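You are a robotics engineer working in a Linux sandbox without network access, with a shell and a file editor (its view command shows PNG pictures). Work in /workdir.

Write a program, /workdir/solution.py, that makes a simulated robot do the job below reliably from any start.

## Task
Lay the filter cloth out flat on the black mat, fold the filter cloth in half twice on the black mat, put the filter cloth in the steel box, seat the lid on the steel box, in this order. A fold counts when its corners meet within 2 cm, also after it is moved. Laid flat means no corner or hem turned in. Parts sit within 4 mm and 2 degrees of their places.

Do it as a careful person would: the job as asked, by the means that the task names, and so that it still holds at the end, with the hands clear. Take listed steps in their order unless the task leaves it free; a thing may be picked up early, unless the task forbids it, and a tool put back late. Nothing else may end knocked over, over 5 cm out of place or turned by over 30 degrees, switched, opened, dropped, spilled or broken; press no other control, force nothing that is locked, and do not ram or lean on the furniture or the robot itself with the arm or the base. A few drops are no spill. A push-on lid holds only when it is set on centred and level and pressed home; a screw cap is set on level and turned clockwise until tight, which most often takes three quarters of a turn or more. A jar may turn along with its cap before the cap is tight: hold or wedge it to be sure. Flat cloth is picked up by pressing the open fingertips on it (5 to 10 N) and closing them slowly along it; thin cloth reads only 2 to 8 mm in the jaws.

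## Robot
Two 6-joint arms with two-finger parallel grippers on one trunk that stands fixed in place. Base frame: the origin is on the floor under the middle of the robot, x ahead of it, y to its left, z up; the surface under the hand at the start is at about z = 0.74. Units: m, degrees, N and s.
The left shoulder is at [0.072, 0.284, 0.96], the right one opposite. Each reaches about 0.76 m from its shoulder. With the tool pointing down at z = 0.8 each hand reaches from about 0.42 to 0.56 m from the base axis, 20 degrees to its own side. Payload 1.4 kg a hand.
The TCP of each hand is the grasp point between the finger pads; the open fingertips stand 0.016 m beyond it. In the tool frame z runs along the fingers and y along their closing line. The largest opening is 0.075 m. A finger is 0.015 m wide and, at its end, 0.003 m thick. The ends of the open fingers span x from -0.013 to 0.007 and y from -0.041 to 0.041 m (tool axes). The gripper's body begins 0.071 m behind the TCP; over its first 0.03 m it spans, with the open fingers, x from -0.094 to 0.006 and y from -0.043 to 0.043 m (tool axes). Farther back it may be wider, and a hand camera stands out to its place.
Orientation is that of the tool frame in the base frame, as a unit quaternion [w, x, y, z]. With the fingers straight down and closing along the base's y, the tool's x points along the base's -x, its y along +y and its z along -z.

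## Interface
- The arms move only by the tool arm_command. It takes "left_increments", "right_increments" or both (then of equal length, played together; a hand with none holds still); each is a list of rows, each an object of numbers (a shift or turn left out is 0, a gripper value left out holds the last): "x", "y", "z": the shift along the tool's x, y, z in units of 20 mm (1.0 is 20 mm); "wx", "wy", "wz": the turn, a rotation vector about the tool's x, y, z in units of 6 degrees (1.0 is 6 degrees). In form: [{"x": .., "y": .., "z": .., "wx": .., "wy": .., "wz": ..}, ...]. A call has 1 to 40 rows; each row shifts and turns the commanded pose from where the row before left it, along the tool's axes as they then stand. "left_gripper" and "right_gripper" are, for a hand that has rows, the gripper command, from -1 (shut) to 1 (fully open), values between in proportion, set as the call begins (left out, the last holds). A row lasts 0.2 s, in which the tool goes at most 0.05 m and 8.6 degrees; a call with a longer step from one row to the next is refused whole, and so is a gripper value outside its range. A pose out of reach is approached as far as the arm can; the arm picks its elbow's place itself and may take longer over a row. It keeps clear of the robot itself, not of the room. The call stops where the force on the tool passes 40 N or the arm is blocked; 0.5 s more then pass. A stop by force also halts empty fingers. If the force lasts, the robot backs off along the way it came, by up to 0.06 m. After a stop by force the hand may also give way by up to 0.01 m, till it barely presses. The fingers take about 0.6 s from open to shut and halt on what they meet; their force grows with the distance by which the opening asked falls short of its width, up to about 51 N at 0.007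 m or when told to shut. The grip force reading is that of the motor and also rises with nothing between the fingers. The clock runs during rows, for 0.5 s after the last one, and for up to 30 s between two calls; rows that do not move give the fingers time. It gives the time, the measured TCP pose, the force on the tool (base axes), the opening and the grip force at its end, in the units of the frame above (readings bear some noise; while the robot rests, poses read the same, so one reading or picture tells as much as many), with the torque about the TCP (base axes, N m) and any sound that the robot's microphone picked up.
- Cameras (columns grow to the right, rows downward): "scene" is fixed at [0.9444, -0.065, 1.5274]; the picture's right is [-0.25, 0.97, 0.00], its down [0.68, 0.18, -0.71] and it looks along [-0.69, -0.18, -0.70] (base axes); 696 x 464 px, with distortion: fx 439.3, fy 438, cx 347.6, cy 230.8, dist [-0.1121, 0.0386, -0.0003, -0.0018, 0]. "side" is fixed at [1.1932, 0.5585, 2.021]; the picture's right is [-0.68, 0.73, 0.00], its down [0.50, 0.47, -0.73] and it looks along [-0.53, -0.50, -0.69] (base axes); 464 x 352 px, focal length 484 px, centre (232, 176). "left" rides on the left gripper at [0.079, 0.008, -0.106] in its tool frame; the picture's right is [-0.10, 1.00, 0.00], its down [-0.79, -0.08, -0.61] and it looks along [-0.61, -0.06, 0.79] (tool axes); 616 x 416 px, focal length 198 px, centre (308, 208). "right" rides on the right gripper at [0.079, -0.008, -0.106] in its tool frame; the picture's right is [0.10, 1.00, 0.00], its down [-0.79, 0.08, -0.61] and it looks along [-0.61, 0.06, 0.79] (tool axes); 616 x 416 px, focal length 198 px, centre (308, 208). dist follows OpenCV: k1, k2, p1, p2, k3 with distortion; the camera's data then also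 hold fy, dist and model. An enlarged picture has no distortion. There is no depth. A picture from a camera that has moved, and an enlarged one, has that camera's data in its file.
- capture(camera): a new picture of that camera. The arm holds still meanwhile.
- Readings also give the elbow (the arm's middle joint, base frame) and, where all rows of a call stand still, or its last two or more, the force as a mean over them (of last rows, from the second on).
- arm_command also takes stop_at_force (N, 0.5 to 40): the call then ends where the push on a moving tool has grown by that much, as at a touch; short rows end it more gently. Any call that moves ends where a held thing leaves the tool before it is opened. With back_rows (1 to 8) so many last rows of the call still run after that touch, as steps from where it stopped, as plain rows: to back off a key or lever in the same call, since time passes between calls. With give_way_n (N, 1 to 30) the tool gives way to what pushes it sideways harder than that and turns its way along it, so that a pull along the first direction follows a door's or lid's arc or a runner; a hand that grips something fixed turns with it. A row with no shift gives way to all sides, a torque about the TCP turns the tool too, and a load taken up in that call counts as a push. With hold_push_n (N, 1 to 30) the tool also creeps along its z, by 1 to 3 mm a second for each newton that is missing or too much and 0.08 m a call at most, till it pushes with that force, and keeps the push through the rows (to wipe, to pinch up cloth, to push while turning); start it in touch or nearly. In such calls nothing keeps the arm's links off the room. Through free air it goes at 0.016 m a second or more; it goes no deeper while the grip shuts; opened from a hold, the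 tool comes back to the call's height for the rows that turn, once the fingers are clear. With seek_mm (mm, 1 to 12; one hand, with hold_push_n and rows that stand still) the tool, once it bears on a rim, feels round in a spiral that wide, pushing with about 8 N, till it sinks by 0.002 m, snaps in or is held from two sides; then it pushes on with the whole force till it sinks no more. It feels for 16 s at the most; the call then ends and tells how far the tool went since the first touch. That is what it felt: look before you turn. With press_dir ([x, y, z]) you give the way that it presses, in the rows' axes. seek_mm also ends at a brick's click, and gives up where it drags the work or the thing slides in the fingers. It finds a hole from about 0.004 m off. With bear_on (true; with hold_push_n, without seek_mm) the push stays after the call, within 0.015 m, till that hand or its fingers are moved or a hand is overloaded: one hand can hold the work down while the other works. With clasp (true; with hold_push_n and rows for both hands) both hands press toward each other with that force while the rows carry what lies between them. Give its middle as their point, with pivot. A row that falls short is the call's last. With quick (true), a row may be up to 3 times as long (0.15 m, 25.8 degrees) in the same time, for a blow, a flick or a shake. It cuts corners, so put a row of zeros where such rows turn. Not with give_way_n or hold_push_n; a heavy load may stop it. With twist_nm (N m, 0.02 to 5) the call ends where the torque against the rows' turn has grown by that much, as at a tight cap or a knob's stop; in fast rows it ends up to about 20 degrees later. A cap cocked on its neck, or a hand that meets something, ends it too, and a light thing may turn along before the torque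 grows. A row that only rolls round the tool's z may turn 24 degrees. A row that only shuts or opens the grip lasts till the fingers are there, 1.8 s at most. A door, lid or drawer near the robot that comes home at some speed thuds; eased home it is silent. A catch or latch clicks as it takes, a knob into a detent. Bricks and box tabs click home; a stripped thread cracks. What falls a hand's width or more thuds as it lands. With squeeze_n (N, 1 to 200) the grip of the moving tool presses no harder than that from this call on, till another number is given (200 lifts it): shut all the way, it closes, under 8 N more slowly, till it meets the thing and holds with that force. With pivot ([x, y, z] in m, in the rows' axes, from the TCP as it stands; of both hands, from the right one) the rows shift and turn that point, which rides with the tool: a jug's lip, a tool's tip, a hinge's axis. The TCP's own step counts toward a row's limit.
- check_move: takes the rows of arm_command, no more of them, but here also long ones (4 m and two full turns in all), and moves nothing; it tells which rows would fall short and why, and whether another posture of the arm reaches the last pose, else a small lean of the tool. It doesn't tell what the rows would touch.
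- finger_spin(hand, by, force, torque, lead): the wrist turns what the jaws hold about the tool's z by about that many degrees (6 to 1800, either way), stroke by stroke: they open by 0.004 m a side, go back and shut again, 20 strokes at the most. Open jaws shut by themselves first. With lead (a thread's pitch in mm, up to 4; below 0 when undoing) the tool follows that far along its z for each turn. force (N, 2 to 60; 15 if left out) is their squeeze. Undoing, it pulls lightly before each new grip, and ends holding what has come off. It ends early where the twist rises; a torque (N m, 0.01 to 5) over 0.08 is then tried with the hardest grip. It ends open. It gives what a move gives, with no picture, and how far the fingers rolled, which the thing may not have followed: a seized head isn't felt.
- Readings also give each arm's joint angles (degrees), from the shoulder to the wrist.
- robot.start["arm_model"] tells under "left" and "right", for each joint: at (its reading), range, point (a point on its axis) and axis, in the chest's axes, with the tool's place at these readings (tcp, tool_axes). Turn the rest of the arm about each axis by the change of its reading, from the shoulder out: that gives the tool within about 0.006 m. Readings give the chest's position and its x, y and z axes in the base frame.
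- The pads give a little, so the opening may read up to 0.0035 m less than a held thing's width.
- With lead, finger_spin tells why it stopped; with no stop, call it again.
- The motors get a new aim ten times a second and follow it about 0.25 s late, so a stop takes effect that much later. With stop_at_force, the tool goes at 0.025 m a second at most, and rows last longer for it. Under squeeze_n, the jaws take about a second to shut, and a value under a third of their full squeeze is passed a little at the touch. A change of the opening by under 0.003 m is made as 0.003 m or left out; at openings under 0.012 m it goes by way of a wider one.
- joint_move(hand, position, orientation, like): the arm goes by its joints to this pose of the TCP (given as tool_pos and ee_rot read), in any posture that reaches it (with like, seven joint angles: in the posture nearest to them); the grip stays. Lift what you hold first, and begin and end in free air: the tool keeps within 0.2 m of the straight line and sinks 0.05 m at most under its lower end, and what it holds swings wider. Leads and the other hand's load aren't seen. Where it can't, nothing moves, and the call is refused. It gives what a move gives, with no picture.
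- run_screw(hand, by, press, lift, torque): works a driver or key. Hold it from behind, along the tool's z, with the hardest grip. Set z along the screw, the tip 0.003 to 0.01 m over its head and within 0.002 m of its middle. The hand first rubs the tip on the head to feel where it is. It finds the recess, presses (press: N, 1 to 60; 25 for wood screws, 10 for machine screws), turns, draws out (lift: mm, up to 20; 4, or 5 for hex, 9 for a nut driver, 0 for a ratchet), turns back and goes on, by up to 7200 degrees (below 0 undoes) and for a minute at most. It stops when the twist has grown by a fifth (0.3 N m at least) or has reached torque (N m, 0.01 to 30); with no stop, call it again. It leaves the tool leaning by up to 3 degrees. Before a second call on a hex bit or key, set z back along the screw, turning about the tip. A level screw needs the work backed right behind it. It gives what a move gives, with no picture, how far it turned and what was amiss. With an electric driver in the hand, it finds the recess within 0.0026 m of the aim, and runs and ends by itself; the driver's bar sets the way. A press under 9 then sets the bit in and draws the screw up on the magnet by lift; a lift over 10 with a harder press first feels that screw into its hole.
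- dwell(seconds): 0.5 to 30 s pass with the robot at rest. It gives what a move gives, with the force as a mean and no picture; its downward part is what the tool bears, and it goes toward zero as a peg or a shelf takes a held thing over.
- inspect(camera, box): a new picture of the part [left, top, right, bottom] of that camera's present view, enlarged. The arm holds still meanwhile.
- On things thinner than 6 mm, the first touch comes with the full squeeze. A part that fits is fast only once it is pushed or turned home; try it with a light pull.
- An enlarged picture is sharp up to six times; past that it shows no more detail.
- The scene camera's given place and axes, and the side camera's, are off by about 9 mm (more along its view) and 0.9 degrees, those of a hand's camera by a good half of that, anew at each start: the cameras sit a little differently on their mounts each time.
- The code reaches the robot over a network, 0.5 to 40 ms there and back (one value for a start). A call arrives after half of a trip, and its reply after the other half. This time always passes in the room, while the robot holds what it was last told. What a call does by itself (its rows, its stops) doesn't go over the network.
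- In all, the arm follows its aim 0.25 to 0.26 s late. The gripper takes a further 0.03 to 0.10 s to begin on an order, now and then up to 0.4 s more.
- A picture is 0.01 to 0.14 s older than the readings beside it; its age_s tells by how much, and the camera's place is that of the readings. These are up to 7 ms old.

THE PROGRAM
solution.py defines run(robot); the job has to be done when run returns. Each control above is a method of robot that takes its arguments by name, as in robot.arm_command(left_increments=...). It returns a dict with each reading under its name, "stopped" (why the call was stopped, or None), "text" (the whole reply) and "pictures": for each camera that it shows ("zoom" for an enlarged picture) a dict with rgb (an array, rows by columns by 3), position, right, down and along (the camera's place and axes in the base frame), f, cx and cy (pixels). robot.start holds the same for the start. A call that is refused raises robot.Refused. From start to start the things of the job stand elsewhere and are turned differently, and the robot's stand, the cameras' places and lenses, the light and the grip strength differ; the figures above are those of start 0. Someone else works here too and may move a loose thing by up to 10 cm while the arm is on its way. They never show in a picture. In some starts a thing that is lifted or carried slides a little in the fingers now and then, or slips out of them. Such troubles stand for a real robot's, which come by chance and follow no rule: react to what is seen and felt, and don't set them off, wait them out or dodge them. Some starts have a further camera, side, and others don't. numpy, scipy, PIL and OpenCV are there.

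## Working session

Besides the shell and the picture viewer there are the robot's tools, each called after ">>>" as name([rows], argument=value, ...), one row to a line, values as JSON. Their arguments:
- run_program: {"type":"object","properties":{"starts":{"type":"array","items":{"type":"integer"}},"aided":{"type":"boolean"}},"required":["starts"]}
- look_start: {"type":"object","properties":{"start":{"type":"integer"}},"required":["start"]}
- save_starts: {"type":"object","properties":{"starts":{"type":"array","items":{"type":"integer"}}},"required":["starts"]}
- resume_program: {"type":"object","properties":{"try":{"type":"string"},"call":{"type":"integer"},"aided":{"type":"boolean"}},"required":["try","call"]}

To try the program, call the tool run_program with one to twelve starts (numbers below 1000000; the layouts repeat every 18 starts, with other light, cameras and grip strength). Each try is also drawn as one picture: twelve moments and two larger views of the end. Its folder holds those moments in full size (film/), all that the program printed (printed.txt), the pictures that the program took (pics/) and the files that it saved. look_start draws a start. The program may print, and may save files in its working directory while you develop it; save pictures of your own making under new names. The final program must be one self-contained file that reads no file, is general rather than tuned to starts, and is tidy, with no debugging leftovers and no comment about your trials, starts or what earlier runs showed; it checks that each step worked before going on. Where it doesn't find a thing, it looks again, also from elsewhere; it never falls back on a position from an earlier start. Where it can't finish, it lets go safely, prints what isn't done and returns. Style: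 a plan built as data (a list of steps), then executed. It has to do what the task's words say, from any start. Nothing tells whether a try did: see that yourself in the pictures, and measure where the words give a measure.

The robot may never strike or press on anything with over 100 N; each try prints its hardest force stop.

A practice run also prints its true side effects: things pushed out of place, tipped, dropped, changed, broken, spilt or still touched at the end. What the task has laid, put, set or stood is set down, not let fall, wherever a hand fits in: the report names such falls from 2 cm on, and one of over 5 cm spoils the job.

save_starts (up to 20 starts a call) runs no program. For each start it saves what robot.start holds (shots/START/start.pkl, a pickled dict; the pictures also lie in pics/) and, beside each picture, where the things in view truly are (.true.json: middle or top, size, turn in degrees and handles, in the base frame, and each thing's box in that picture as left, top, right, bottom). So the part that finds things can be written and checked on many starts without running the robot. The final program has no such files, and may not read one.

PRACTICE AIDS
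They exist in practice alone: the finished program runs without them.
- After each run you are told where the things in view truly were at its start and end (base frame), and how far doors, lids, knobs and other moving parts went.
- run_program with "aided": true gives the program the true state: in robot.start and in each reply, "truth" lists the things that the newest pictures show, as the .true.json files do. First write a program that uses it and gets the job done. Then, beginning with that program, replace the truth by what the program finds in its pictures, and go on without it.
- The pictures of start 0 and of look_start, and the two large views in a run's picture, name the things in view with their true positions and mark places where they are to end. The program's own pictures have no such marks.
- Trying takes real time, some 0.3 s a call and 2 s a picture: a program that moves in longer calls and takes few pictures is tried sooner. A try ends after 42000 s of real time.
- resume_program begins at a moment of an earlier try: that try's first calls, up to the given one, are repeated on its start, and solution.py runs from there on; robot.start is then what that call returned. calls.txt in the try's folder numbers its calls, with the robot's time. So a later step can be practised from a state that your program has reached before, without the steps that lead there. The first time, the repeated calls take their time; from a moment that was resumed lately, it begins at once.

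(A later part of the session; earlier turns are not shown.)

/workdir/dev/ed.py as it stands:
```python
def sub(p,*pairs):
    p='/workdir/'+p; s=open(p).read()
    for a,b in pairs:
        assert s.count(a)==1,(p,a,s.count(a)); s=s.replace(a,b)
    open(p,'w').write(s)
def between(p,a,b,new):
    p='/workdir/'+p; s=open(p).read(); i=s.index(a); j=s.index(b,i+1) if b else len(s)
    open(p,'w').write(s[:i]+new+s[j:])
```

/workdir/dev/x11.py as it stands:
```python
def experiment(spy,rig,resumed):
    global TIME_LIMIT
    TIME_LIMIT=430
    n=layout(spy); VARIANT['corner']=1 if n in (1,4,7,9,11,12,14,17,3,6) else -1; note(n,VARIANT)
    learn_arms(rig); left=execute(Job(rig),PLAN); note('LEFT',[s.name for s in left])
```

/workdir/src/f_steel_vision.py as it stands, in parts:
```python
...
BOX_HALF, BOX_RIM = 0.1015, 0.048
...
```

```bash
cd /workdir && cat src/h_cloth_steps.py src/i_box.py src/y_job.py src/z_run.py
```

```text
# ---------------------------------------------------------------- spreading

LAYING = ((0.3, 0.295, 85, -35), (0.2, 0.19, 70, -5), (0.11, 0.09, 45, 20), (0.05, 0.035, 20, 40), (0, 0.014, 0, 50))


class Site:
    """Where the cloth is to lie: its middle, and the way that leads from its near hem to its far one."""

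    def __init__(self, middle, ahead):
        self.middle, self.ahead, self.left = np.array(middle), direction(ahead), left_of(direction(ahead))

    def xy(self, ahead, left=0.0):
        return self.middle + ahead * self.ahead + left * self.left


def choose_site(rig):
    near = max(-0.2, rig.left.foot[0] / 2 + rig.right.foot[0] / 2 + 0.245)
    return Site((near + CLOTH_SIDE / 2, 0.025), 0.0)


class Hold:
    """A corner in the jaws, and how the hand must turn to lay the cloth ahead of it on the site."""

    def __init__(self, scoop, toward, site):
        self.scoop, self.hand, self.hem = scoop, scoop.hand, scoop.hem(toward)
        self.yaw = heading(toward) - self.hem + wrap(heading(-side_of(self.hand) * site.left) - heading(toward))
        self.flips = direction(heading(scoop.bisector) + self.yaw) @ site.ahead < 0

    def joints(self, tip, share, steep, bend, guess):
        """For the cloth turned so far to the site, falling away ahead so steeply and bent so at the fingertips."""
        over, bend = (np.pi - steep, -bend) if self.flips else (steep, bend)
        yaw = share * self.yaw
        return self.hand.reach(tip, self.scoop.carrying(self.hem, yaw, over, bend), guess,
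                               np.r_[direction(self.hem + yaw), 0])

    def strain(self, site):
        """How far the wrist would fall short of keeping the hem untwisted."""
        lying = self.scoop.facing + self.yaw - self.flips * side_of(self.hand) * np.pi / 2
        hanging = lying + side_of(self.hand) * np.pi / 4
        rolls = [facing - self.hand.outward(site.xy(ahead, side_of(self.hand) * 0.14))
                 for facing, ahead in ((hanging, 0.2), (lying, -0.15))]
        return sum((max(abs(roll) - rad(112), 0) / rad(60)) ** 2 for roll in rolls)


def best_pair(rig, site, corners, limit):
    """The cheapest scoops of two corners, by the left hand and the right, that keep the arms apart."""
    choices = [[(s.cost + min(Hold(s, other.xy - corner.xy, site).strain(site), 2.5), s)
                for s in scoop_options(hand, corner)]
               for hand, corner, other in zip(rig.hands, corners, corners[::-1])]
    pairs = sorted(((a + b, s, t) for a, s in choices[0] for b, t in choices[1]), key=lambda pair: pair[0])
    return next(((cost, [s, t]) for cost, s, t in pairs if cost < limit and gap_between(s.balls, t.balls) > 0.03),
                (np.inf, None))


def shunning(corner, shunned):
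    return sum(cost for xy, cost in shunned if norm(corner.xy - xy) < 0.03)


def choose_hem(rig, site, outline, shunned):
    """Scoops for the two pointed places of the outline that most likely span a whole hem."""
    def corner_cost(corner):
        return min(corner.doubt, 12) / 4 + min(corner.blunt / 0.012, 1) + shunning(corner, shunned)

    pairs = [(corner_cost(a) + corner_cost(b) + abs(norm(a.xy - b.xy) - CLOTH_SIDE + 0.01) / 0.04
              + min(outline.bulge(a.xy, b.xy) / 0.03, 2), a, b)
             for a, b in permutations(outline.corners, 2)
             if norm(a.xy - b.xy) > 0.18 and unit(a.xy - b.xy) @ site.left > -0.35]
    best = (np.inf, None)
    for cost, *corners in sorted(pairs, key=lambda pair: pair[0]):
        extra, scoops = best_pair(rig, site, corners, 2 * (best[0] - cost)) if cost < best[0] else (0, None)
        if scoops:
            best = (cost + extra / 2, scoops)
    note('hem cost', float(best[0]))
    return best[1]


def choose_corner(rig, outline, shunned):
    """A scoop, by the left hand if it can, of the place of the outline that is most likely a corner."""
    options = [(min(corner.doubt, 30) / 3 + scoop.cost + 4 * (hand is rig.right) + 2 * shunning(corner, shunned), scoop)
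               for corner in outline.corners for hand in rig.hands for scoop in scoop_options(hand, corner)[:1]]
    return [min(options, key=lambda option: option[0])[1]] if options else None


def trail_out(rig, site, hand):
    """Hang the cloth by one corner and trail it over the mat, which brings its other corners out."""
    side = side_of(hand)
    start, end = site.xy(0.14, 0.02 - 0.17 * side), site.xy(-0.11, 0.03 + 0.16 * side)
    facing = hand.outward(site.middle)
    rise = [upright(hand, at((hand.tip[:2] + start) / 2, 0.28)), upright(hand, at(start, 0.46), facing)]
    fall = [upright(hand, at(start + share * (end - start), height), facing)
            for share, height in ((0.14, 0.39), (0.8, 0.09), (1, 0.012))]
    if rig.line({hand: rise}, speed=0.25) and rig.line({hand: fall}, speed=0.18):
        let_go(rig, [hand], 0.03)


def hang_and_lay(rig, site, scoops):
    """Lift the cloth by two places, draw it taut, and lay it out by drawing it toward the robot."""
    left, right = rig.hands
    holds = [Hold(s, t.xy - s.xy, site) for s, t in (scoops, scoops[::-1])]
    middle, across = (left.tip + right.tip)[:2] / 2, (left.tip - right.tip)[:2]
    swing, span = wrap(heading(site.left) - heading(across)), norm(across)
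    front = 0.01 - CLOTH_SIDE / 2
    top = site.xy(front + 0.34)

    def lead(stops, **options):
        routes = {hand: [hand.q] for hand in rig.hands}
        for xy, width, height, share, steep, bend in stops:
            way = direction(heading(across) + share * swing)
            for hold in holds:
                tip = at(xy + side_of(hold.hand) * width / 2 * way, height)
                routes[hold.hand].append(hold.joints(tip, share, steep(hold), bend(hold), routes[hold.hand][-1]))
        if not rig.line({hand: route[1:] for hand, route in routes.items()}, **options):
            raise Failed('a corner was lost on the way')

    def rising(share):
        return (lambda hold: np.pi / 2 * (2 - share if hold.flips else share),
                lambda hold: (1 - share) * np.pi / 2 * (-1 if hold.flips else 1) - share * rad(45))

    def fixed(steep, bend):
        return lambda hold: rad(steep), lambda hold: rad(bend)

    lead([(middle + share ** 2 * (top - middle), max(0.96 * span, share * 0.2), 0.02 + 0.32 * share ** 0.7, share,
           *rising(share ** 0.6)) for share in (0.1, 0.25, 0.5, 0.75, 1)], speed=0.22)
    for _ in range(8):
        span = norm(left.tip - right.tip)
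        lead([(top, span + 0.03, 0.34, 1, *rising(1))], speed=0.05)
        if norm(left.tip - right.tip) < span + 0.018:
            break
    span = norm(left.tip - right.tip)
    note('taut', float(span), 'flips', [h.flips for h in holds], [round(np.degrees(h.yaw)) for h in holds])
    aside = np.array([max(-0.13 - site.xy(front)[0], 0.02), 0.035]) * (span > CLOTH_SIDE + 0.035)
    lead([(site.xy(front + ahead) + aside * (1 - ahead / 0.3), span + 0.008, height, 1, *fixed(steep, bend))
          for ahead, height, steep, bend in LAYING], speed=0.16)
    stage('laid', scoops)


def flaw(outline, site):
    """How far the outline is from the whole square lying on the mat; under 1, no corner or hem is turned in."""
    quad = outline.quad(site.ahead)
    if quad is None:
        return np.inf
    sides = [(a.xy, b.xy) for a, b in zip(quad, quad[1:] + quad[:1])]
    note('quad', 'sides', np.array([norm(a - b) for a, b in sides]), 'bulge', np.array([outline.bulge(a, b, 0.03) for a, b in sides]), 'blunt', np.array([c.blunt for c in quad]), 'angle', [round(np.degrees(c.angle)) for c in quad])
    return max([(1 - outline.area / CLOTH_SIDE ** 2) / 0.04]
               + [max(c.blunt / 0.009, (np.abs(c.xy) - MAT_HALF).max() / 0.008) for c in quad]
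               + [max((CLOTH_SIDE - norm(a - b)) / 0.016, outline.bulge(a, b, 0.03) / 0.012) for a, b in sides])


def lies_flat(job):
    return flaw(job.cloth, job.site) < min(0.8 + 0.1 * job.tries[spread_cloth], 1.5)


def spread_cloth(job):
    """One round of spreading: lay the cloth out by a hem or, where none shows, trail it out by a corner."""
    rig, site, outline = job.rig, job.site, job.cloth
    if not len(outline.points):
        raise Failed('the cloth is not in view')
    heap = outline.area < 0.035 and np.ptp(outline.points, axis=0).max() < 0.27 or outline.middle[1] > 0.2
    stuck = job.lays >= 3 and outline.area < 0.9 * CLOTH_SIDE ** 2
    scoops = (not heap and not stuck and choose_hem(rig, site, outline, job.shunned)
              or choose_corner(rig, outline, job.shunned))
    if not scoops or job.misses >= 3:
        hand, job.shunned, job.lays, job.misses = pinch_anywhere(rig, outline), [], 0, 0
        return hand and trail_out(rig, site, hand)
    made = take(rig, scoops, 0.035)
    if not made:
        job.shunned, job.misses = job.shunned + [(scoop.xy, 3.0) for scoop in scoops], job.misses + 1
    elif len(made) == 2:
        job.shunned, job.lays, job.misses = [], job.lays + 1, 0
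        hang_and_lay(rig, site, made)
        job.shunned = [(hand.tip[:2], 1.0) for hand in rig.hands]
        let_go(rig, rig.hands)
    else:
        trail_out(rig, site, made[0].hand)
        job.shunned, job.lays, job.misses = [], 0, 0


# ---------------------------------------------------------------- folding

FOLD_ARC = ((0.03, 0.07), (0.11, 0.2), (0.3, 0.32), (0.5, 0.36), (0.68, 0.3), (0.83, 0.17), (0.95, 0.05), (1, 0))


def fold_route(scoop, other, goal, arc=FOLD_ARC):
    """Joint angles that carry a scooped corner over onto the goal, how badly the arm manages that,
    and the way that the corner then points."""
    hand, hem = scoop.hand, scoop.hem(other.xy - scoop.xy)
    along, depth = direction(hem), SCOOP_DEPTH[scoop.layers]
    pointing = scoop.bisector - 2 * (scoop.bisector @ along) * along
    start, end = scoop.xy + depth * scoop.bisector, goal - depth * pointing
    route, strain = [scoop.q], 0.0
    for share, rise in arc:
        tip = at(start + share * (end - start), (2 * scoop.layers + 3) * LAYER + rise * norm(end - start))
        over = np.pi - 2 * np.arctan2(rise, share)
        axes = scoop.carrying(hem, 0, over, np.pi / 2 - over * 140 / 180)
        route.append(hand.reach(tip, axes, route[-1], np.r_[along, 0]))
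        place, actual = hand.pose(route[-1])
        strain = max(strain, norm(place - tip) / 0.002 + norm((axes.T - actual.T) @ np.r_[along, 0]) / 0.3)
    return route[1:], strain + norm(turn_vector(axes.T @ actual)) / rad(50), pointing


def plan_fold(rig, corners, goals, layers):
    """The cost and the scoops, by the left hand and the right, that best carry the corners onto the goals."""
    choices = []
    for hand, corner, other, goal in zip(rig.hands, corners, corners[::-1], goals):
        choices.append([])
        tilts = (0,) if layers == 1 else (24, 36) if corner.xy[0] < other.xy[0] else (0, 12)
        for scoop in scoop_options(hand, corner, layers, tilts, (0, 15, -15))[:4]:
            route, strain, _ = fold_route(scoop, other, goal, FOLD_ARC[1::2])
            stops = np.array([scoop.pose(HOVER), scoop.q] + route)
            between = interp1d(range(len(stops)), stops, axis=0)(np.linspace(0, len(stops) - 1, 2 * len(stops) - 1))
            choices[-1].append((scoop.cost + strain, scoop, [hand.balls(q) for q in between]))
    plans = [(a + b + max(0.035 - min(map(gap_between, left_balls, right_balls)), 0) / 0.005, [s, t])
             for a, s, left_balls in choices[0] for b, t, right_balls in choices[1]]
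    return min(plans, key=lambda plan: plan[0], default=(np.inf, None))


def fold(rig, ways, layers, within):
    """Take two corners and lay them over onto their goals, in the easiest of these ways; those goals."""
    plans = [plan_fold(rig, corners, goals, layers) + (goals,) for corners, goals in ways]
    note('fold plan', *[float(plan[0]) for plan in plans])
    _, scoops, goals = min(plans, key=lambda plan: plan[0])
    scoops = scoops and take(rig, scoops, within)
    if not scoops:
        raise Failed('the corners cannot be taken')
    routes = {s.hand: fold_route(s, t, goal) for s, t, goal in zip(scoops, scoops[::-1], goals)}
    if not rig.line({hand: route for hand, (route, _, _) in routes.items()}, speed=0.11):
        raise Failed('a corner was lost on the way')
    rig.settle(rig.hands, 0.0025)
    note('folded', *[hand.tip - hand.pose(r[0][-1])[0] for hand, r in routes.items()], 'goals', *goals, 'tips', *[h.tip[:2] for h in rig.hands], 'lean', *[np.round([h.pose()[1][:2, 2] @ r[2], h.pose()[1][2, 2]], 2).tolist() for h, r in routes.items()])
    stage('down', scoops, 0.08)
    wipe_off(rig, {hand: pointing for hand, (_, _, pointing) in routes.items()})
    return goals


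def corners_of(job):
    quad = job.cloth.quad(job.site.ahead)
    if quad is None:
        raise Failed('the cloth shows no four corners')
    return quad


def fold_far_to_near(job):
    near_left, far_left, far_right, near_right = corners_of(job)
    fold(job.rig, [((far_left, far_right), (near_left.xy, near_right.xy))], 1,
         0.01 + 0.006 * job.tries[fold_far_to_near])


def fold_sideways(job):
    near_left, far_left, far_right, near_right = corners_of(job)
    goals = fold(job.rig, [((far_left, near_left), (far_right.xy, near_right.xy)),
                           ((near_right, far_right), (near_left.xy, far_left.xy))], 2,
                 0.01 + 0.006 * job.tries[fold_sideways])
    job.open_corner = min(goals, key=lambda xy: xy @ job.site.ahead) - np.mean(goals, 0) / 2 - job.cloth.middle / 2


def has_shape(outline, short, long):
    """Whether the outline fills a rectangle with these sides; a flap that is off makes it wider or leaves it gaps."""
    if not len(outline.points):
        return False
    sides = sorted(cv2.minAreaRect(np.float32(outline.points))[1])
    note('shape', np.array(sides), 'fill', outline.area / (short * long))
    return sides[0] < short + VARIANT['wide'] and sides[1] < long + VARIANT['long'] and outline.area > VARIANT['fill'] * short * long


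def folded_once(job):
    return has_shape(job.cloth, CLOTH_SIDE / 2, CLOTH_SIDE) and job.cloth.quad(job.site.ahead) is not None


def folded_twice(job):
    return job.open_corner is not None and has_shape(job.cloth, CLOTH_SIDE / 2, CLOTH_SIDE / 2)


# ---------------------------------------------------------------- into the box

BOX_LIFTING = ((0.15, 0.4, 35, 45), (0.5, 0.85, 70, 15))
BOX_LAYING = ((0.66, 0.72, 70, 15), (0.3, 0.37, 45, 35))


def box_route(scoop, packet, box, quarter):
    """Joint angles that hang the folded cloth up and trail it into the box, and how badly the arm manages that."""
    hand, body = scoop.hand, scoop.bisector
    yaw = wrap(box.yaw - packet.yaw, np.pi / 2) + quarter * np.pi / 2
    held = scoop.xy + SCOOP_DEPTH[4] * body - packet.middle
    length = ((packet.corners() - packet.middle - held) @ body).max()
    start, end = packet.middle + held, box.middle + about_z(yaw)[:2, :2] @ held
    trail, high = (length - 0.025) * direction(heading(body) + yaw), length + 0.085
    stops = [(start + share * length * body, rise * length, 0, over, bend) for share, rise, over, bend in BOX_LIFTING]
    stops += [(start + 0.6 * length * body, high, 0, 90, 0),
              ((start + 0.6 * length * body + end + trail) / 2, high, yaw / 2, 90, 0),
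              (end + trail, high, yaw, 90, 0), (end + trail, length + 0.004, yaw, 90, 0)]
    stops += [(end + share * trail, rise * length, yaw, over, bend) for share, rise, over, bend in BOX_LAYING]
    stops += [(end, 0.022, yaw, 5, 75)]
    route, strain = [scoop.q], 0.0
    for xy, rise, turned, over, bend in stops:
        axes = scoop.carrying(heading(body) + np.pi / 2, turned, rad(over), rad(bend))
        route.append(hand.reach(at(xy, rise), axes, route[-1]))
        place, actual = hand.pose(route[-1])
        strain = max(strain, norm(place - at(xy, rise)) / 0.002 + norm(turn_vector(axes.T @ actual)) / rad(12)
                     + max(0.005 - box.gaps(hand.balls(route[-1])).min(), 0) / 0.004)
    return route[1:], strain


def plan_boxing(hand, grip, packet, box):
    """The scoop and the quarter turns with which the hand best brings the folded cloth into the box."""
    plans = [(scoop.cost / 2 + abs(quarter) / 4 + box_route(scoop, packet, box, quarter)[1], scoop, quarter)
             for scoop in scoop_options(hand, grip, 4, (0, 20), (0,)) for quarter in (-1, 0, 1, 2, -2)
             if abs(scoop.facing + quarter * np.pi / 2 - hand.outward(box.middle)) < rad(110)]
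    if not plans:
        raise Failed('the folded cloth is out of reach')
    note('box plan', [(round(float(p[0]), 1), round(np.degrees(p[1].facing)), p[2]) for p in sorted(plans, key=lambda p: p[0])[:3]])
    return min(plans, key=lambda plan: plan[0])[1:]


def box_cloth(job):
    """Take the folded cloth where its four corners meet, and trail it into the box."""
    rig, hand, outline = job.rig, job.rig.right, job.cloth
    middle, _, angle = cv2.minAreaRect(np.float32(outline.points))
    packet = Square(middle, rad(angle), CLOTH_SIDE / 4)
    corner = max(packet.corners(), key=lambda xy: xy @ job.open_corner * VARIANT['corner'])
    grip = min(outline.corners, key=lambda other: norm(other.xy - corner))
    grip.inward = unit(packet.middle - corner)
    scoop, quarter = plan_boxing(hand, grip, packet, job.box)
    made = take(rig, [scoop], 0.02)
    if not made:
        raise Failed('the folded cloth cannot be taken')
    if not rig.line({hand: box_route(made[0], packet, job.box, quarter)[0][:4]}, speed=0.15):
        raise Failed('the folded cloth was lost on the way')
    stage('hanging', made)
    job.track(rig.fixed_views([at(job.box.middle, BOX_RIM)], 0.24) + [rig.look('left')])
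    if not rig.line({hand: box_route(made[0], packet, job.box, quarter)[0][4:]}, speed=0.1):
        raise Failed('the folded cloth was lost on the way')
    stage('laid in', made, 0.17)
    let_go(rig, [hand], 0.022)
    rig.line({hand: [upright(hand, np.r_[hand.tip[:2], MAT_Z + 0.13])]})


def boxed(job):
    """Whether the cloth shows in the box's opening, and nowhere outside it."""
    grid = Grid(job.box.middle - 0.2, job.box.middle + 0.2, 0.002)
    beyond = job.box.outside(grid.xy)
    shown = [grid.draw(view, cloth_pixels(view) & ~view.hidden, MAT_Z + BOX_RIM) > 0.5 for view in job.views]
    inside, outside = ([(cloth & part).sum() * grid.step ** 2 for cloth in shown] for part in (beyond < 0, beyond > 0.005))
    note('boxed', np.array(inside) * 10, np.array(outside) * 10)
    return max(inside) > 0.008 and sorted(outside)[-2] < 0.0004


# ---------------------------------------------------------------- the job

TIME_LIMIT = 1800
MAT_FOCUS, STEEL_FOCUS = np.array([-0.02, 0.04]), np.array([0.05, -0.3])
VANTAGES = np.array([[0.0, -0.12], [0.05, -0.3], [0.2, -0.2], [-0.1, -0.35]])


class Job:
    """The robot, and the things as they were last seen."""

    def __init__(self, rig):
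        self.rig, self.site, self.tries = rig, choose_site(rig), Counter()
        self.cloth = self.box = self.lid = self.carried = self.open_corner = None
        self.views, self.shunned, self.lays, self.misses = [], [], 0, 0

    def track(self, views):
        """Follow the lid and the box in these views, search for them where they have moved, and keep clear of them."""
        lid, box = self.lid, self.box
        self.lid = lid = lid and lid.half and fit_lid(views, lid) or find_lid(views) or lid
        if lid and lid.height < BOX_RIM:
            self.box = box = box and fit_box(hide(views, lid), box) or find_box(views, lid) or box
        if lid and box:
            self.rig.obstacles.update(box=Square(box.middle, box.yaw, BOX_HALF + 0.0015, BOX_RIM),
                                      lid=Square(lid.middle, lid.yaw, LID_HALF, lid.height),
                                      knob=Square(lid.middle, 0.0, KNOB_RADIUS, lid.height + KNOB_TOP))
            stage_things(self)

    def look(self, focus):
        """Stand back, and see the things with all cameras, closely round the focus."""
        rig = self.rig
        rig.travel({hand: watch_pose(hand, focus) for hand in rig.hands})
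        hands = [rig.look(hand.name) for hand in rig.hands]
        steel = rig.fixed_views([at(STEEL_FOCUS)], 0.28)
        self.views = hands + (steel if focus is STEEL_FOCUS else rig.fixed_views([at(focus)], 0.25))
        self.cloth = cloth_outline(self.views)
        stage(f'area {self.cloth.area:.4f}')
        self.track(steel + hands)


def steel_found(job):
    return job.box is not None and job.lid is not None


def find_steel(job):
    """Look closely for the box and the lid, each time from elsewhere."""
    rig, place = job.rig, VANTAGES[job.tries[find_steel] % len(VANTAGES)]
    rig.travel({hand: watch_pose(hand, place) for hand in rig.hands})
    job.track(rig.close_views(rig.hands, [at(STEEL_FOCUS)], 0.28))


Step = namedtuple('Step', 'name act check focus tries fall_back')
PLAN = (
    Step('find the box and the lid', find_steel, steel_found, np.array([-0.06, 0.2]), 5, 0),
    Step('make room for the cloth', park_lid, lid_aside, np.array([-0.06, 0.2]), 4, 0),
    Step('lay the cloth out flat', spread_cloth, lies_flat, MAT_FOCUS, 30, 0),
    Step('fold the cloth in half', fold_far_to_near, folded_once, MAT_FOCUS, 8, 1),
    Step('fold the cloth in half again', fold_sideways, folded_twice, MAT_FOCUS, 6, 2),
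    Step('put the cloth in the box', box_cloth, boxed, STEEL_FOCUS, 5, 3),
    Step('seat the lid on the box', seat_lid, seated, STEEL_FOCUS, 8, 0),
)


def free_hands(job):
    """Set down whatever the hands still hold."""
    rig, carried, job.carried = job.rig, job.carried, None
    if carried and carried.hand.opening == 0 and carried.held():
        with suppress(Failed):
            carried.set_down(rig, parking_place(job.box))
    if carried and carried.hand.opening == 0:
        leave_knob(rig)
    put_down(rig)


def execute(job, plan):
    """Try each step until its check holds, going back where earlier work has come undone; the steps left."""
    done = 0
    while done < len(plan):
        step = plan[done]
        if step.check(job):
            done += 1
        elif step.fall_back and not plan[done - 1].check(job):
            done -= step.fall_back
        elif job.tries[step.act] >= step.tries or job.rig.time > TIME_LIMIT:
            break
        else:
            job.tries[step.act] += 1
            note('####', step.name, job.tries[step.act])
            try:
                step.act(job)
            except (Failed, job.rig.robot.Refused) as trouble:
                print(f'{step.name}: {trouble}')
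            free_hands(job)
            job.look(step.focus)
    return plan[done:]


def run(robot):
    left = PLAN
    try:
        rig = Rig(robot, start_survey(robot))
        learn_arms(rig)
        left = execute(Job(rig), PLAN)
    except (Failed, robot.Refused) as trouble:
        print(trouble)
    print('Not done: ' + '; '.join(step.name for step in left) if left else 'Done.')
```

```bash
cd /workdir && sed 's/TIME_LIMIT=430/TIME_LIMIT=25/' dev/x11.py > dev/x12.py && python3 dev/build.py dev/x12.py
```

```text
(no output)
```

>>> run_program(starts=[6], aided=true)

```text
start 6: the program ran to its end; ended at 23 s after 26 calls; force stops 0; side effects: none; picture: runs/019_start6/film.png
truly, at the start (base frame, m): filter cloth middle [0.353, 0.289, 0.758], its own corners [[0.412, 0.364, 0.743], [0.411, 0.233, 0.743], [0.376, 0.162, 0.743], [0.263, 0.355, 0.741]], 29% lying open; black mat top [0.43, 0.03, 0.742], turned -90.0 degrees; cloth box top [0.33, -0.287, 0.744], turned -90.0 degrees; steel lid middle [0.618, -0.231, 0.758], turned -104.0 degrees; steel box middle [0.33, -0.287, 0.765], turned -90.0 degrees
truly, at the end (base frame, m): filter cloth middle [0.353, 0.289, 0.758], its own corners [[0.412, 0.364, 0.743], [0.411, 0.233, 0.743], [0.376, 0.162, 0.743], [0.263, 0.355, 0.741]], 29% lying open; black mat top [0.43, 0.03, 0.742], turned -90.0 degrees; cloth box top [0.33, -0.287, 0.744], turned -90.0 degrees; steel lid middle [0.618, -0.231, 0.758], turned -104.0 degrees; steel box middle [0.33, -0.287, 0.765], turned -90.0 degrees
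```

```bash
cd /workdir && cat runs/019_start6/notes.txt; python3 dev/build.py dev/x11.py
```

```text
[0 0s] 6 {'wide': 0.03, 'long': 0.035, 'fill': 0.8, 'corner': 1}
[12 13s] #### find the box and the lid 1
[19 16s] knob [952, 952, 937, 599, 550, 641, 531]
[19 16s] box score 3.665
[26 22s] == area 0.0266 open 0.290 top 0.803 [[-18, 334, 1], [-19, 203, 1], [-54, 132, 1], [-167, 325, -1]] D [79, 131, 149, 192, 205, 224]
[26 22s] #### make room for the cloth 1
[26 22s] Traceback (most recent call last):
  File "solution.py", line 2154, in run
    try: experiment(spy, rig, resumed)
         ~~~~~~~~~~^^^^^^^^^^^^^^^^^^^
  File "solution.py", line 2197, in experiment
    learn_arms(rig); left=execute(Job(rig),PLAN); note('LEFT',[s.name for s in left])
                          ~~~~~~~^^^^^^^^^^^^^^^
  File "solution.py", line 2070, in execute
    step.act(job)
    ~~~~~~~~^^^^^
  File "solution.py", line 1919, in park_lid
    take_lid(job, [place]).set_down(job.rig, place)
    ~~~~~~~~^^^^^^^^^^^^^^
  File "solution.py", line 1873, in take_lid
    for name in ('lid', 'knob') + ('box',) * (lid.height > BOX_RIM - 0.01):
                                  ~~~~~~~~~^~~~~~~~~~~~~~~~~~~~~~~~~~~~~~~
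TypeError: can't multiply sequence by non-int of type 'numpy.bool'
```

```bash
cd /workdir && cat src/j_lid.py src/f_steel_vision.py; cat dev/fake.py | head -80
```

```text
# ---------------------------------------------------------------- the lid

LID_WEIGHT = 4.0
KNOB_BITE = 0.012
KNOB_WIDTHS = (0.024, 0.036)
CARRY_HEIGHT = LID_ON_BOX + 0.028
SEATING_SHY = 0.004


def overhead_pose(hand, square, quarter):
    """A pose from which the hand's camera looks down on the square; the gripper hides one side of it."""
    way = hand.outward(square.middle)
    facing = way + quarter * np.pi / 2 + wrap(square.yaw - way, np.pi / 2)
    axes = grip_axes(facing, rad(20), facing - rad(120) if quarter else way)
    camera = at(square.middle, square.height + 0.39)
    return hand.reach(camera + axes @ (TCP_TO_TIP - hand.survey.mount[hand.name][0]), axes)


def knob_joints(hand, lid, axes, back=0.0, rise=0.0):
    return hand.joints(at(lid.middle, lid.height + KNOB_MIDDLE + rise) + (KNOB_BITE - back) * axes[:, 2], axes)


def knob_axes(hand, lid, goals):
    """The most upright axes with which the hand holds the knob both here and at the goals."""
    for intrusion in (0.0, 0.006, 0.012):
        for tilt in rad(np.arange(0, 53, 2)):
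            for swing in rad([0, 15, -15, 30, -30]):
                axes = grip_axes(hand.outward(lid.middle) + swing, tilt)
                poses = (knob_joints(hand, place, about_z(wrap(place.yaw - lid.yaw, np.pi / 2)) @ axes, rise=rise)
                         for place in [lid] + goals for rise in (0.004, CARRY_HEIGHT - place.height))
                if all(hand.can_take(q, intrusion) for q in poses):
                    return axes
    raise Failed('the lid is out of reach')


class Carried:
    """The lid in a hand, as it was last seen."""

    def __init__(self, hand, lid):
        self.hand = hand
        self.fix(lid)

    def fix(self, lid):
        tip, axes = self.hand.pose()
        level = turn(np.r_[left_of(lid.slope), 0])
        self.lid = lid
        self.offset, self.axes = level @ (tip - at(lid.middle, lid.height)), level @ axes

    def joints(self, xy, height, yaw):
        turned = about_z(wrap(yaw - self.lid.yaw, np.pi / 2))
        return self.hand.joints(at(xy, height) + turned @ self.offset, turned @ self.axes)

    def expected(self):
        """Where the lid is now, if it has not slid."""
        tip, axes = self.hand.pose()
        turned = axes @ self.axes.T
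        middle = tip - turned @ self.offset
        return Square(middle, self.lid.yaw + heading(turned[:, 0]), LID_HALF, middle[2] - MAT_Z, -turned[:2, 2])

    def held(self):
        return KNOB_WIDTHS[0] < self.hand.width < KNOB_WIDTHS[1]

    def move(self, rig, stops, speed, **extras):
        went = rig.line({self.hand: [self.joints(*stop) for stop in stops]}, speed, **extras)
        if not went or not self.held():
            raise Failed('the lid met something' if self.held() else 'the lid is not in the hand')

    def look(self, views):
        """Learn from these pictures how the lid has slid in the hand."""
        lid = self.expected()
        near = 2.0 * (norm(SEARCH_GRID.xy - lid.middle, axis=-1) < 0.025)
        seen = fit_lid(views, lid) or fit_lid(views, search_square(
            views, LID_HALF, lid.height, lid.yaw + rad(np.arange(-15, 16, 3)), near)[0])
        stage_lid('carried', lid, seen)
        self.fix(seen or lid)
        return self.expected()

    def set_down(self, rig, place):
        """Carry the lid to this place on the table, lower it and let it go."""
        now = self.expected()
        self.move(rig, [(now.middle, CARRY_HEIGHT, now.yaw), (place.middle, CARRY_HEIGHT, place.yaw),
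                        (place.middle, LID_ON_TABLE + 0.015, place.yaw)], 0.12)
        self.move(rig, [(place.middle, LID_ON_TABLE, place.yaw)], 0.03)
        leave_knob(rig)


def take_lid(job, goals):
    """Grip the knob and lift the lid clear of the box's rim."""
    rig, hand, lid = job.rig, job.rig.right, job.lid
    for name in ('lid', 'knob') + ('box',) * (lid.height > BOX_RIM - 0.01):
        rig.obstacles.pop(name, None)
    axes, rise = knob_axes(hand, lid, goals), 0.0 if lid.half else 0.004
    note('knob tilt', round(np.degrees(np.arccos(-axes[2, 2]))))
    rig.travel({hand: knob_joints(hand, lid, axes, 0.05, 0.03), rig.left: watch_pose(rig.left, goals[0].middle)},
               openings={hand: 0.065})
    if lid.half:
        lid = fit_lid(rig.close_views([rig.left], [at(lid.middle, lid.height)], 0.15) + [rig.glance(hand)], lid)
        stage_lid('before grip', job.lid, lid)
        if lid is None:
            raise Failed('the lid is no longer where it was')
    if not rig.line({hand: [knob_joints(hand, lid, axes, back, rise + 0.1 * back) for back in (0.03, 0)]}, speed=0.07):
        raise Failed('the fingers met the lid')
    rig.settle([hand], 0.002)
    rig.grip({hand: 0.0}, rows=4, squeeze_n=200)
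    closing = unit(axes[:2, 1])
    middle = lid.middle + ((hand.tip[:2] - lid.middle) @ closing) * closing
    job.carried = carried = Carried(hand, Square(middle, lid.yaw, LID_HALF, lid.height))
    carried.move(rig, [(middle, lid.height + 0.002, lid.yaw)], 0.05)
    hand.burden = LID_WEIGHT
    carried.move(rig, [(middle, lid.height + 0.015, lid.yaw), (middle, CARRY_HEIGHT + 6 * rise, lid.yaw)], 0.1)
    return carried


def leave_knob(rig):
    hand = rig.right
    hand.burden = 0.0
    rig.play({hand: [hand.q]})
    rig.grip({hand: 0.06}, rows=3)
    tip, axes = hand.pose()
    rig.line({hand: [hand.reach(tip - 0.035 * axes[:, 2] + 0.03 * UP, axes, hand.q)]}, speed=0.12)


def parking_place(box):
    """A place on the table behind the box, clear of the mat."""
    return Square((max(box.corners()[:, 0].max() + LID_HALF + 0.03, 0.135), -0.34), 0.0, LID_HALF, LID_ON_TABLE)


def lid_aside(job):
    site = Square(job.site.middle, heading(job.site.ahead), CLOTH_SIDE / 2)
    corners = job.lid.corners()
    return site.outside(np.linspace(corners, np.roll(corners, 1, 0), 20)).min() > 0.022


def park_lid(job):
    place = parking_place(job.box)
    take_lid(job, [place]).set_down(job.rig, place)


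def bring_over_box(job, carried, beside):
    """Measure the box with the lid held beside it, and carry the lid over it; again if the box moves meanwhile."""
    rig, last = job.rig, None
    for _ in range(3):
        carried.move(rig, [(beside.middle, CARRY_HEIGHT, beside.yaw)], 0.15)
        views = rig.close_views([rig.left], [at(job.box.middle, BOX_RIM), at(beside.middle, BOX_RIM)], 0.19)
        lid = carried.look(views)
        box = fit_box(hide(views, lid), job.box) or find_box(views, lid)
        stage_box('beside', box)
        if box is None:
            break
        job.box = box
        carried.move(rig, [(box.middle, CARRY_HEIGHT, box.yaw)], 0.12)
        views = rig.close_views([rig.left], [at(box.middle, BOX_RIM)], 0.15)
        under = fit_box(hide(views, carried.look(views)), box)
        stage_box('under lid', under)
        if any(other and norm(other.middle - box.middle) < most for other, most in ((under, 0.012), (last, 0.003))):
            return box
        last = box
    raise Failed('the box is not where it was')


def seat_lid(job):
    """Set the lid down a little short of its place, and draw it on until its lip drops in."""
    rig, hand, box = job.rig, job.rig.right, job.box
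    beside = Square(box.middle + [0.19, 0], box.yaw, LID_HALF, CARRY_HEIGHT)
    carried = take_lid(job, [Square(box.middle, box.yaw, LID_HALF, LID_ON_BOX), beside])
    box = bring_over_box(job, carried, beside)
    onward = direction(box.yaw + rad((-135, -45, 135, 45)[job.tries[seat_lid] % 4]))
    aim = box.middle - SEATING_SHY * onward
    carried.move(rig, [(aim, LID_ON_BOX + 0.013, box.yaw)], 0.05, rows=3)
    rig.settle([hand], 0.0012, 3)
    carried.move(rig, [(aim, LID_ON_BOX + 0.002, box.yaw)], 0.02)
    hand.burden = 0.0
    rig.play({hand: [hand.q] * 2}, squeeze_n=6)
    stage_lid('unloaded', carried.expected(), None, aim)
    start = hand.q.copy()
    for force in (2.5, 3.5, 4.2, 5, 6):
        rig.play({hand: [start] * 3}, loads={hand: hand.bearing(np.r_[force * onward, 0])})
        stage_lid(f'drawn {force}', carried.expected(), None, aim)
        if (hand.tip - hand.pose(start)[0])[:2] @ onward > 0.012:
            break
    leave_knob(rig)


def seated(job):
    """Whether the lid lies level on the rim, and no part of the rim shows beside it from above."""
    rig, lid = job.rig, job.lid
    if not lid.half or lid.height < BOX_RIM or norm(lid.middle - job.box.middle) > 0.03:
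        return False
    above = []
    for quarter in (0, 1):
        rig.travel({rig.right: overhead_pose(rig.right, lid, quarter)})
        above.append(rig.zoom(rig.look('right'), [at(lid.middle, lid.height)], 0.14))
    lid = fit_lid(rig.close_views([rig.left], [at(lid.middle, lid.height)], 0.14) + above, lid)
    stage_lid('END', job.lid, lid)
    return (lid is not None and lid.height < LID_ON_BOX + 0.0018 and norm(lid.slope) < rad(0.85)
            and not any([rim_shows(view, lid) for view in above]))


# ---------------------------------------------------------------- seeing the box and the lid

BOX_HALF, BOX_RIM = 0.1015, 0.048
LID_HALF, LID_ON_TABLE, LID_ON_BOX = 0.105, 0.008, 0.0515
KNOB_RADIUS, KNOB_MIDDLE, KNOB_TOP = 0.016, 0.018, 0.026
SEARCH_GRID = Grid((-0.38, -0.56), (0.40, 0.34), 0.003)
ACROSS_EDGE = np.arange(-0.02, 0.02001, 0.00025)


def mean_over(image, offsets):
    """For each cell of the search grid, the image's mean over these offsets from it."""
    cells = np.int32(np.round(offsets / SEARCH_GRID.step))
    reach = np.abs(cells).max()
    kernel = np.zeros((2 * reach + 1,) * 2, np.float32)
    np.add.at(kernel, tuple((cells + reach).T), 1 / len(cells))
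    return cv2.filter2D(image, -1, kernel, borderType=cv2.BORDER_CONSTANT)


def edge_field(views, height):
    """The edges that the views show at this height, as strength times the phase of twice their normal's heading."""
    total, weight = 0, 0.2
    for view in views:
        image = SEARCH_GRID.draw(view, view.logs, MAT_Z + height)
        usable = cv2.erode(np.float32(SEARCH_GRID.draw(view, ~view.hidden, MAT_Z + height) > 0.99), disc(1))
        slope = (cv2.Sobel(image, -1, 0, 1) + 1j * cv2.Sobel(image, -1, 1, 0)) / 4
        field = (slope ** 2).mean(-1)
        total = total + usable * np.clip((np.sqrt(np.abs(field)) - 0.1) / 0.15, 0, 1) * np.exp(1j * np.angle(field))
        weight = weight + usable
    return np.complex64(total / weight)


def search_square(views, half, height, yaws, bonus):
    """The square whose four sides best fit the edges in the views, with a bonus by place; and its score."""
    field, best = edge_field(views, height), (-np.inf,)
    along = np.linspace(-0.85, 0.85, 60)[:, None] * half
    for yaw in yaws:
        score = bonus
        for normal in (direction(yaw), direction(yaw + np.pi / 2)):
            edges = np.maximum((field * np.exp(-2j * heading(normal))).real, 0).astype(np.float32)
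            lines = np.sqrt(np.maximum(mean_over(edges, along * left_of(normal)), 0))
            shift = np.int32(np.round(half * normal / SEARCH_GRID.step))
            score = score + np.roll(lines, shift, (0, 1)) + np.roll(lines, -shift, (0, 1))
        cell = np.unravel_index(score.argmax(), score.shape)
        best = max(best, (score[cell], yaw, *SEARCH_GRID.place(cell)))
    return Square(best[2:], best[1], half, height), best[0]


def knob_likeness(views, height):
    """For each place, how much it looks like a black knob on a grey plate at this height."""
    ring = np.array([radius * direction(angle) for radius in (0.06, 0.085) for angle in np.arange(0, 6.2, 0.2)])
    total, weight = 0, 0.2
    for view in views:
        plate = mean_over(SEARCH_GRID.draw(view, view.logs[..., 1], MAT_Z + height), ring)
        grey = mean_over(SEARCH_GRID.draw(view, view.grey(), MAT_Z + height), ring)
        z = MAT_Z + height + KNOB_MIDDLE
        knob = cv2.blur(SEARCH_GRID.draw(view, view.logs[..., 1], z), (5, 5))
        usable = SEARCH_GRID.draw(view, ~view.hidden, z) > 0.99
        total, weight = total + usable * grey * np.clip((plate - knob) / 0.7, 0, 1), weight + usable
    return total / weight


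def side_profiles(view, square):
    """For each stretch of the square's sides that the view shows: its side and middle, the colours across it,
    the width of a pixel there, and how far outward it would seem to lie for each metre that it lay higher."""
    for side in range(4):
        normal = direction(square.yaw + side * np.pi / 2)
        for place in np.linspace(-0.68, 0.68, 5) * square.half:
            along = place + np.linspace(-0.014, 0.014, 9)[:, None, None]
            points = square.top(square.middle + along * left_of(normal) + (square.half + ACROSS_EDGE)[:, None] * normal)
            pixels, spot = view.project(points), points[4, len(ACROSS_EDGE) // 2]
            middle = pixels[:, len(ACROSS_EDGE) // 2]
            if view.inside(middle, 4).all() and not view.hidden[tuple(np.int32(middle).T[::-1])].any():
                colours = np.stack([view.sample(view.logs[..., c], pixels).mean(0) for c in range(3)], -1)
                span = abs(left_of(unit(middle[-1] - middle[0])) @ (pixels[4, -1] - pixels[4, 0]))
                ray = spot - view.place
                yield side, spot[:2], colours, np.ptp(ACROSS_EDGE) / span, ray[:2] @ normal / -ray[2]


def rim_brightness(colours, pixel):
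    """How much brighter each offset is than both its neighbourhoods."""
    light, gap = colours[:, 2], int(max(0.0025, 2.2 * pixel) / 0.00025)
    light = gaussian_filter1d(light, 2)
    return light - np.maximum(np.roll(light, gap), np.roll(light, -gap))


def rim_offset(colours, pixel, reach):
    brightness = rim_brightness(colours, pixel) * (np.abs(ACROSS_EDGE) < reach)
    return ACROSS_EDGE[brightness.argmax()] if brightness.max() > 0.06 else None


def plate_offset(colours, pixel, reach):
    """The first sharp change of colour on the way out from a plain plate."""
    gap = int(max(0.0005, pixel) / 0.00025)
    change = norm(np.roll(colours, -gap, 0) - np.roll(colours, gap, 0), axis=1) * (np.abs(ACROSS_EDGE) < reach)
    peaks = (change > max(0.4 * change.max(), 0.12)) & (change >= np.roll(change, -1))
    return ACROSS_EDGE[peaks.argmax()] if peaks.any() else None


def fit_square(views, square, offset_in, play=0.0005):
    """The square moved onto the edges that the views show near its sides, its top free by so much; else None."""
    freedom = np.diag([0.02, 0.02, 0.2, 0.0007, play, 4 * play, 4 * play]) ** 2
    for reach in (0.011, 0.005):
        found = [(side, *(spot - square.middle), offset_in(colours, pixel, reach), pixel, shift)
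                 for view in views for side, spot, colours, pixel, shift in side_profiles(view, square)]
        count, found = len(found), np.array([row for row in found if row[3] is not None]).reshape(-1, 6)
        side, x, y, offset, pixel, shift = found.T
        if len(set(side % 2)) < 2 or len(found) < 6:
            return None
        normal, noise = direction(square.yaw + side * np.pi / 2), 0.0005 + pixel / 2
        slopes = np.c_[normal.T, x * normal[1] - y * normal[0], np.ones(len(side)), shift, shift * x, shift * y]
        change = robust_fit(lambda trial: (slopes @ trial - offset) / noise, freedom, np.zeros(7), 1.0)[0]
        square = Square(square.middle + change[:2], square.yaw + change[2], square.half, square.height + change[4],
                        square.slope + change[5:])
    fits = np.abs(slopes @ change - offset) < 2 * noise
    return square if fits.sum() > 0.5 * count else None


def fit_lid(views, lid):
    return fit_square(views, lid, plate_offset, 0.006)


def fit_box(views, box):
    return fit_square(views, Square(box.middle, box.yaw, BOX_HALF, BOX_RIM), rim_offset)


def find_lid(views):
    """The lid on the table or on the box; where it lies askew, a square of no size under its knob."""
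    heights = np.linspace(LID_ON_TABLE, LID_ON_BOX, 7)
    maps = np.array([knob_likeness(views, height) for height in heights])
    note('knob', maps.max((1, 2)))
    if maps.max() < 0.35:
        return None
    level, *cell = np.argwhere(maps > 0.9 * maps.max()).T
    knob = SEARCH_GRID.place(np.median(cell, 1))
    near = 2.0 * (norm(SEARCH_GRID.xy - knob, axis=-1) < 0.025)
    found = [search_square(views, LID_HALF, height, rad(np.arange(0, 90, 3)), near) for height in heights[[0, -1]]]
    fits = [fit_lid(views, square) for square, _ in sorted(found, key=lambda pair: -pair[1])]
    return next((lid for lid in fits if lid and norm(lid.middle - knob) < 0.02),
                Square(knob, 0.0, 0.0, heights[level].mean()))


def find_box(views, lid):
    """The open box, which does not stand where the lid lies."""
    taken = np.float32(norm(SEARCH_GRID.xy - lid.middle, axis=-1) < LID_HALF) if lid else 0
    square, score = search_square(views, BOX_HALF, BOX_RIM, rad(np.arange(-45, 45, 3)), -2 * taken)
    note('box score', float(score))
    return fit_box(views, square) if score > 2.6 else None


def rim_shows(view, lid):
    """Whether a view from above shows the box's bright rim outside some side of the lid."""
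    ridges = [[], [], [], []]
    for side, _, colours, pixel, _ in side_profiles(view, lid):
        grey = colours[:, 0] - colours[:, 1] - view.white[0] < 0.13
        ridges[side].append((rim_brightness(colours, pixel) * grey * (np.abs(ACROSS_EDGE - 0.01) < 0.0075)).max())
    note('   ridges', *[float(np.median(side)) if len(side) > 2 else None for side in ridges])
    return any(len(side) > 2 and np.median(side) > 0.25 for side in ridges)


def hide(views, lid):
    """Mark in the views what the lid covers."""
    for view in views:
        outline = view.project(lid.top(Square(lid.middle, lid.yaw, lid.half + 0.005).corners()))
        view.hidden = cv2.fillConvexPoly(np.uint8(view.hidden), np.int32(outline), 1) > 0
    return views
# offline dry run of solution.py: a perfect robot with the start's pictures
exec(open('/workdir/solution.py').read())
import sys
class Fake:
    Refused=Exception
    def __init__(s,n): s.start=pickle.load(open(f'/workdir/shots/{n}/start.pkl','rb')); import json; s.start['truth']=json.load(open(f'/workdir/shots/{n}/pics/000_scene.true.json'))['things']
r=Fake(int(sys.argv[1])); spy,rig,_=dev_rig(r)
L,R=rig.hands
for h in rig.hands:
    for xy in((0,.02),(-.08,.28)):
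        p=watch_pose(h,np.array(xy)); print(h.name,p[0],np.degrees(h.joints(*p)))
    for f in (45,-135,0,135):
        for xy,hh in(((.2,.1),.35),((-.16,.1),0.01)):
            p=carry_pose(h,xy,hh,rad(f)); q=h.joints(*p); h.q=q; print(f,np.degrees(q),round(np.degrees(facing_of(h))),round(rig.plate_gap(h.balls(q)[-10:]),3))
```

```bash
cd /workdir && python3 - <<'E'
import sys; sys.path.insert(0,'dev')
from ed import sub
sub('src/j_lid.py',("for name in ('lid', 'knob') + ('box',) * (lid.height > BOX_RIM - 0.01):","for name in ('lid', 'knob', 'box') if lid.height > BOX_RIM - 0.01 else ('lid', 'knob'):"))
E
python3 dev/build.py dev/x11.py
```

```text
(no output)
```

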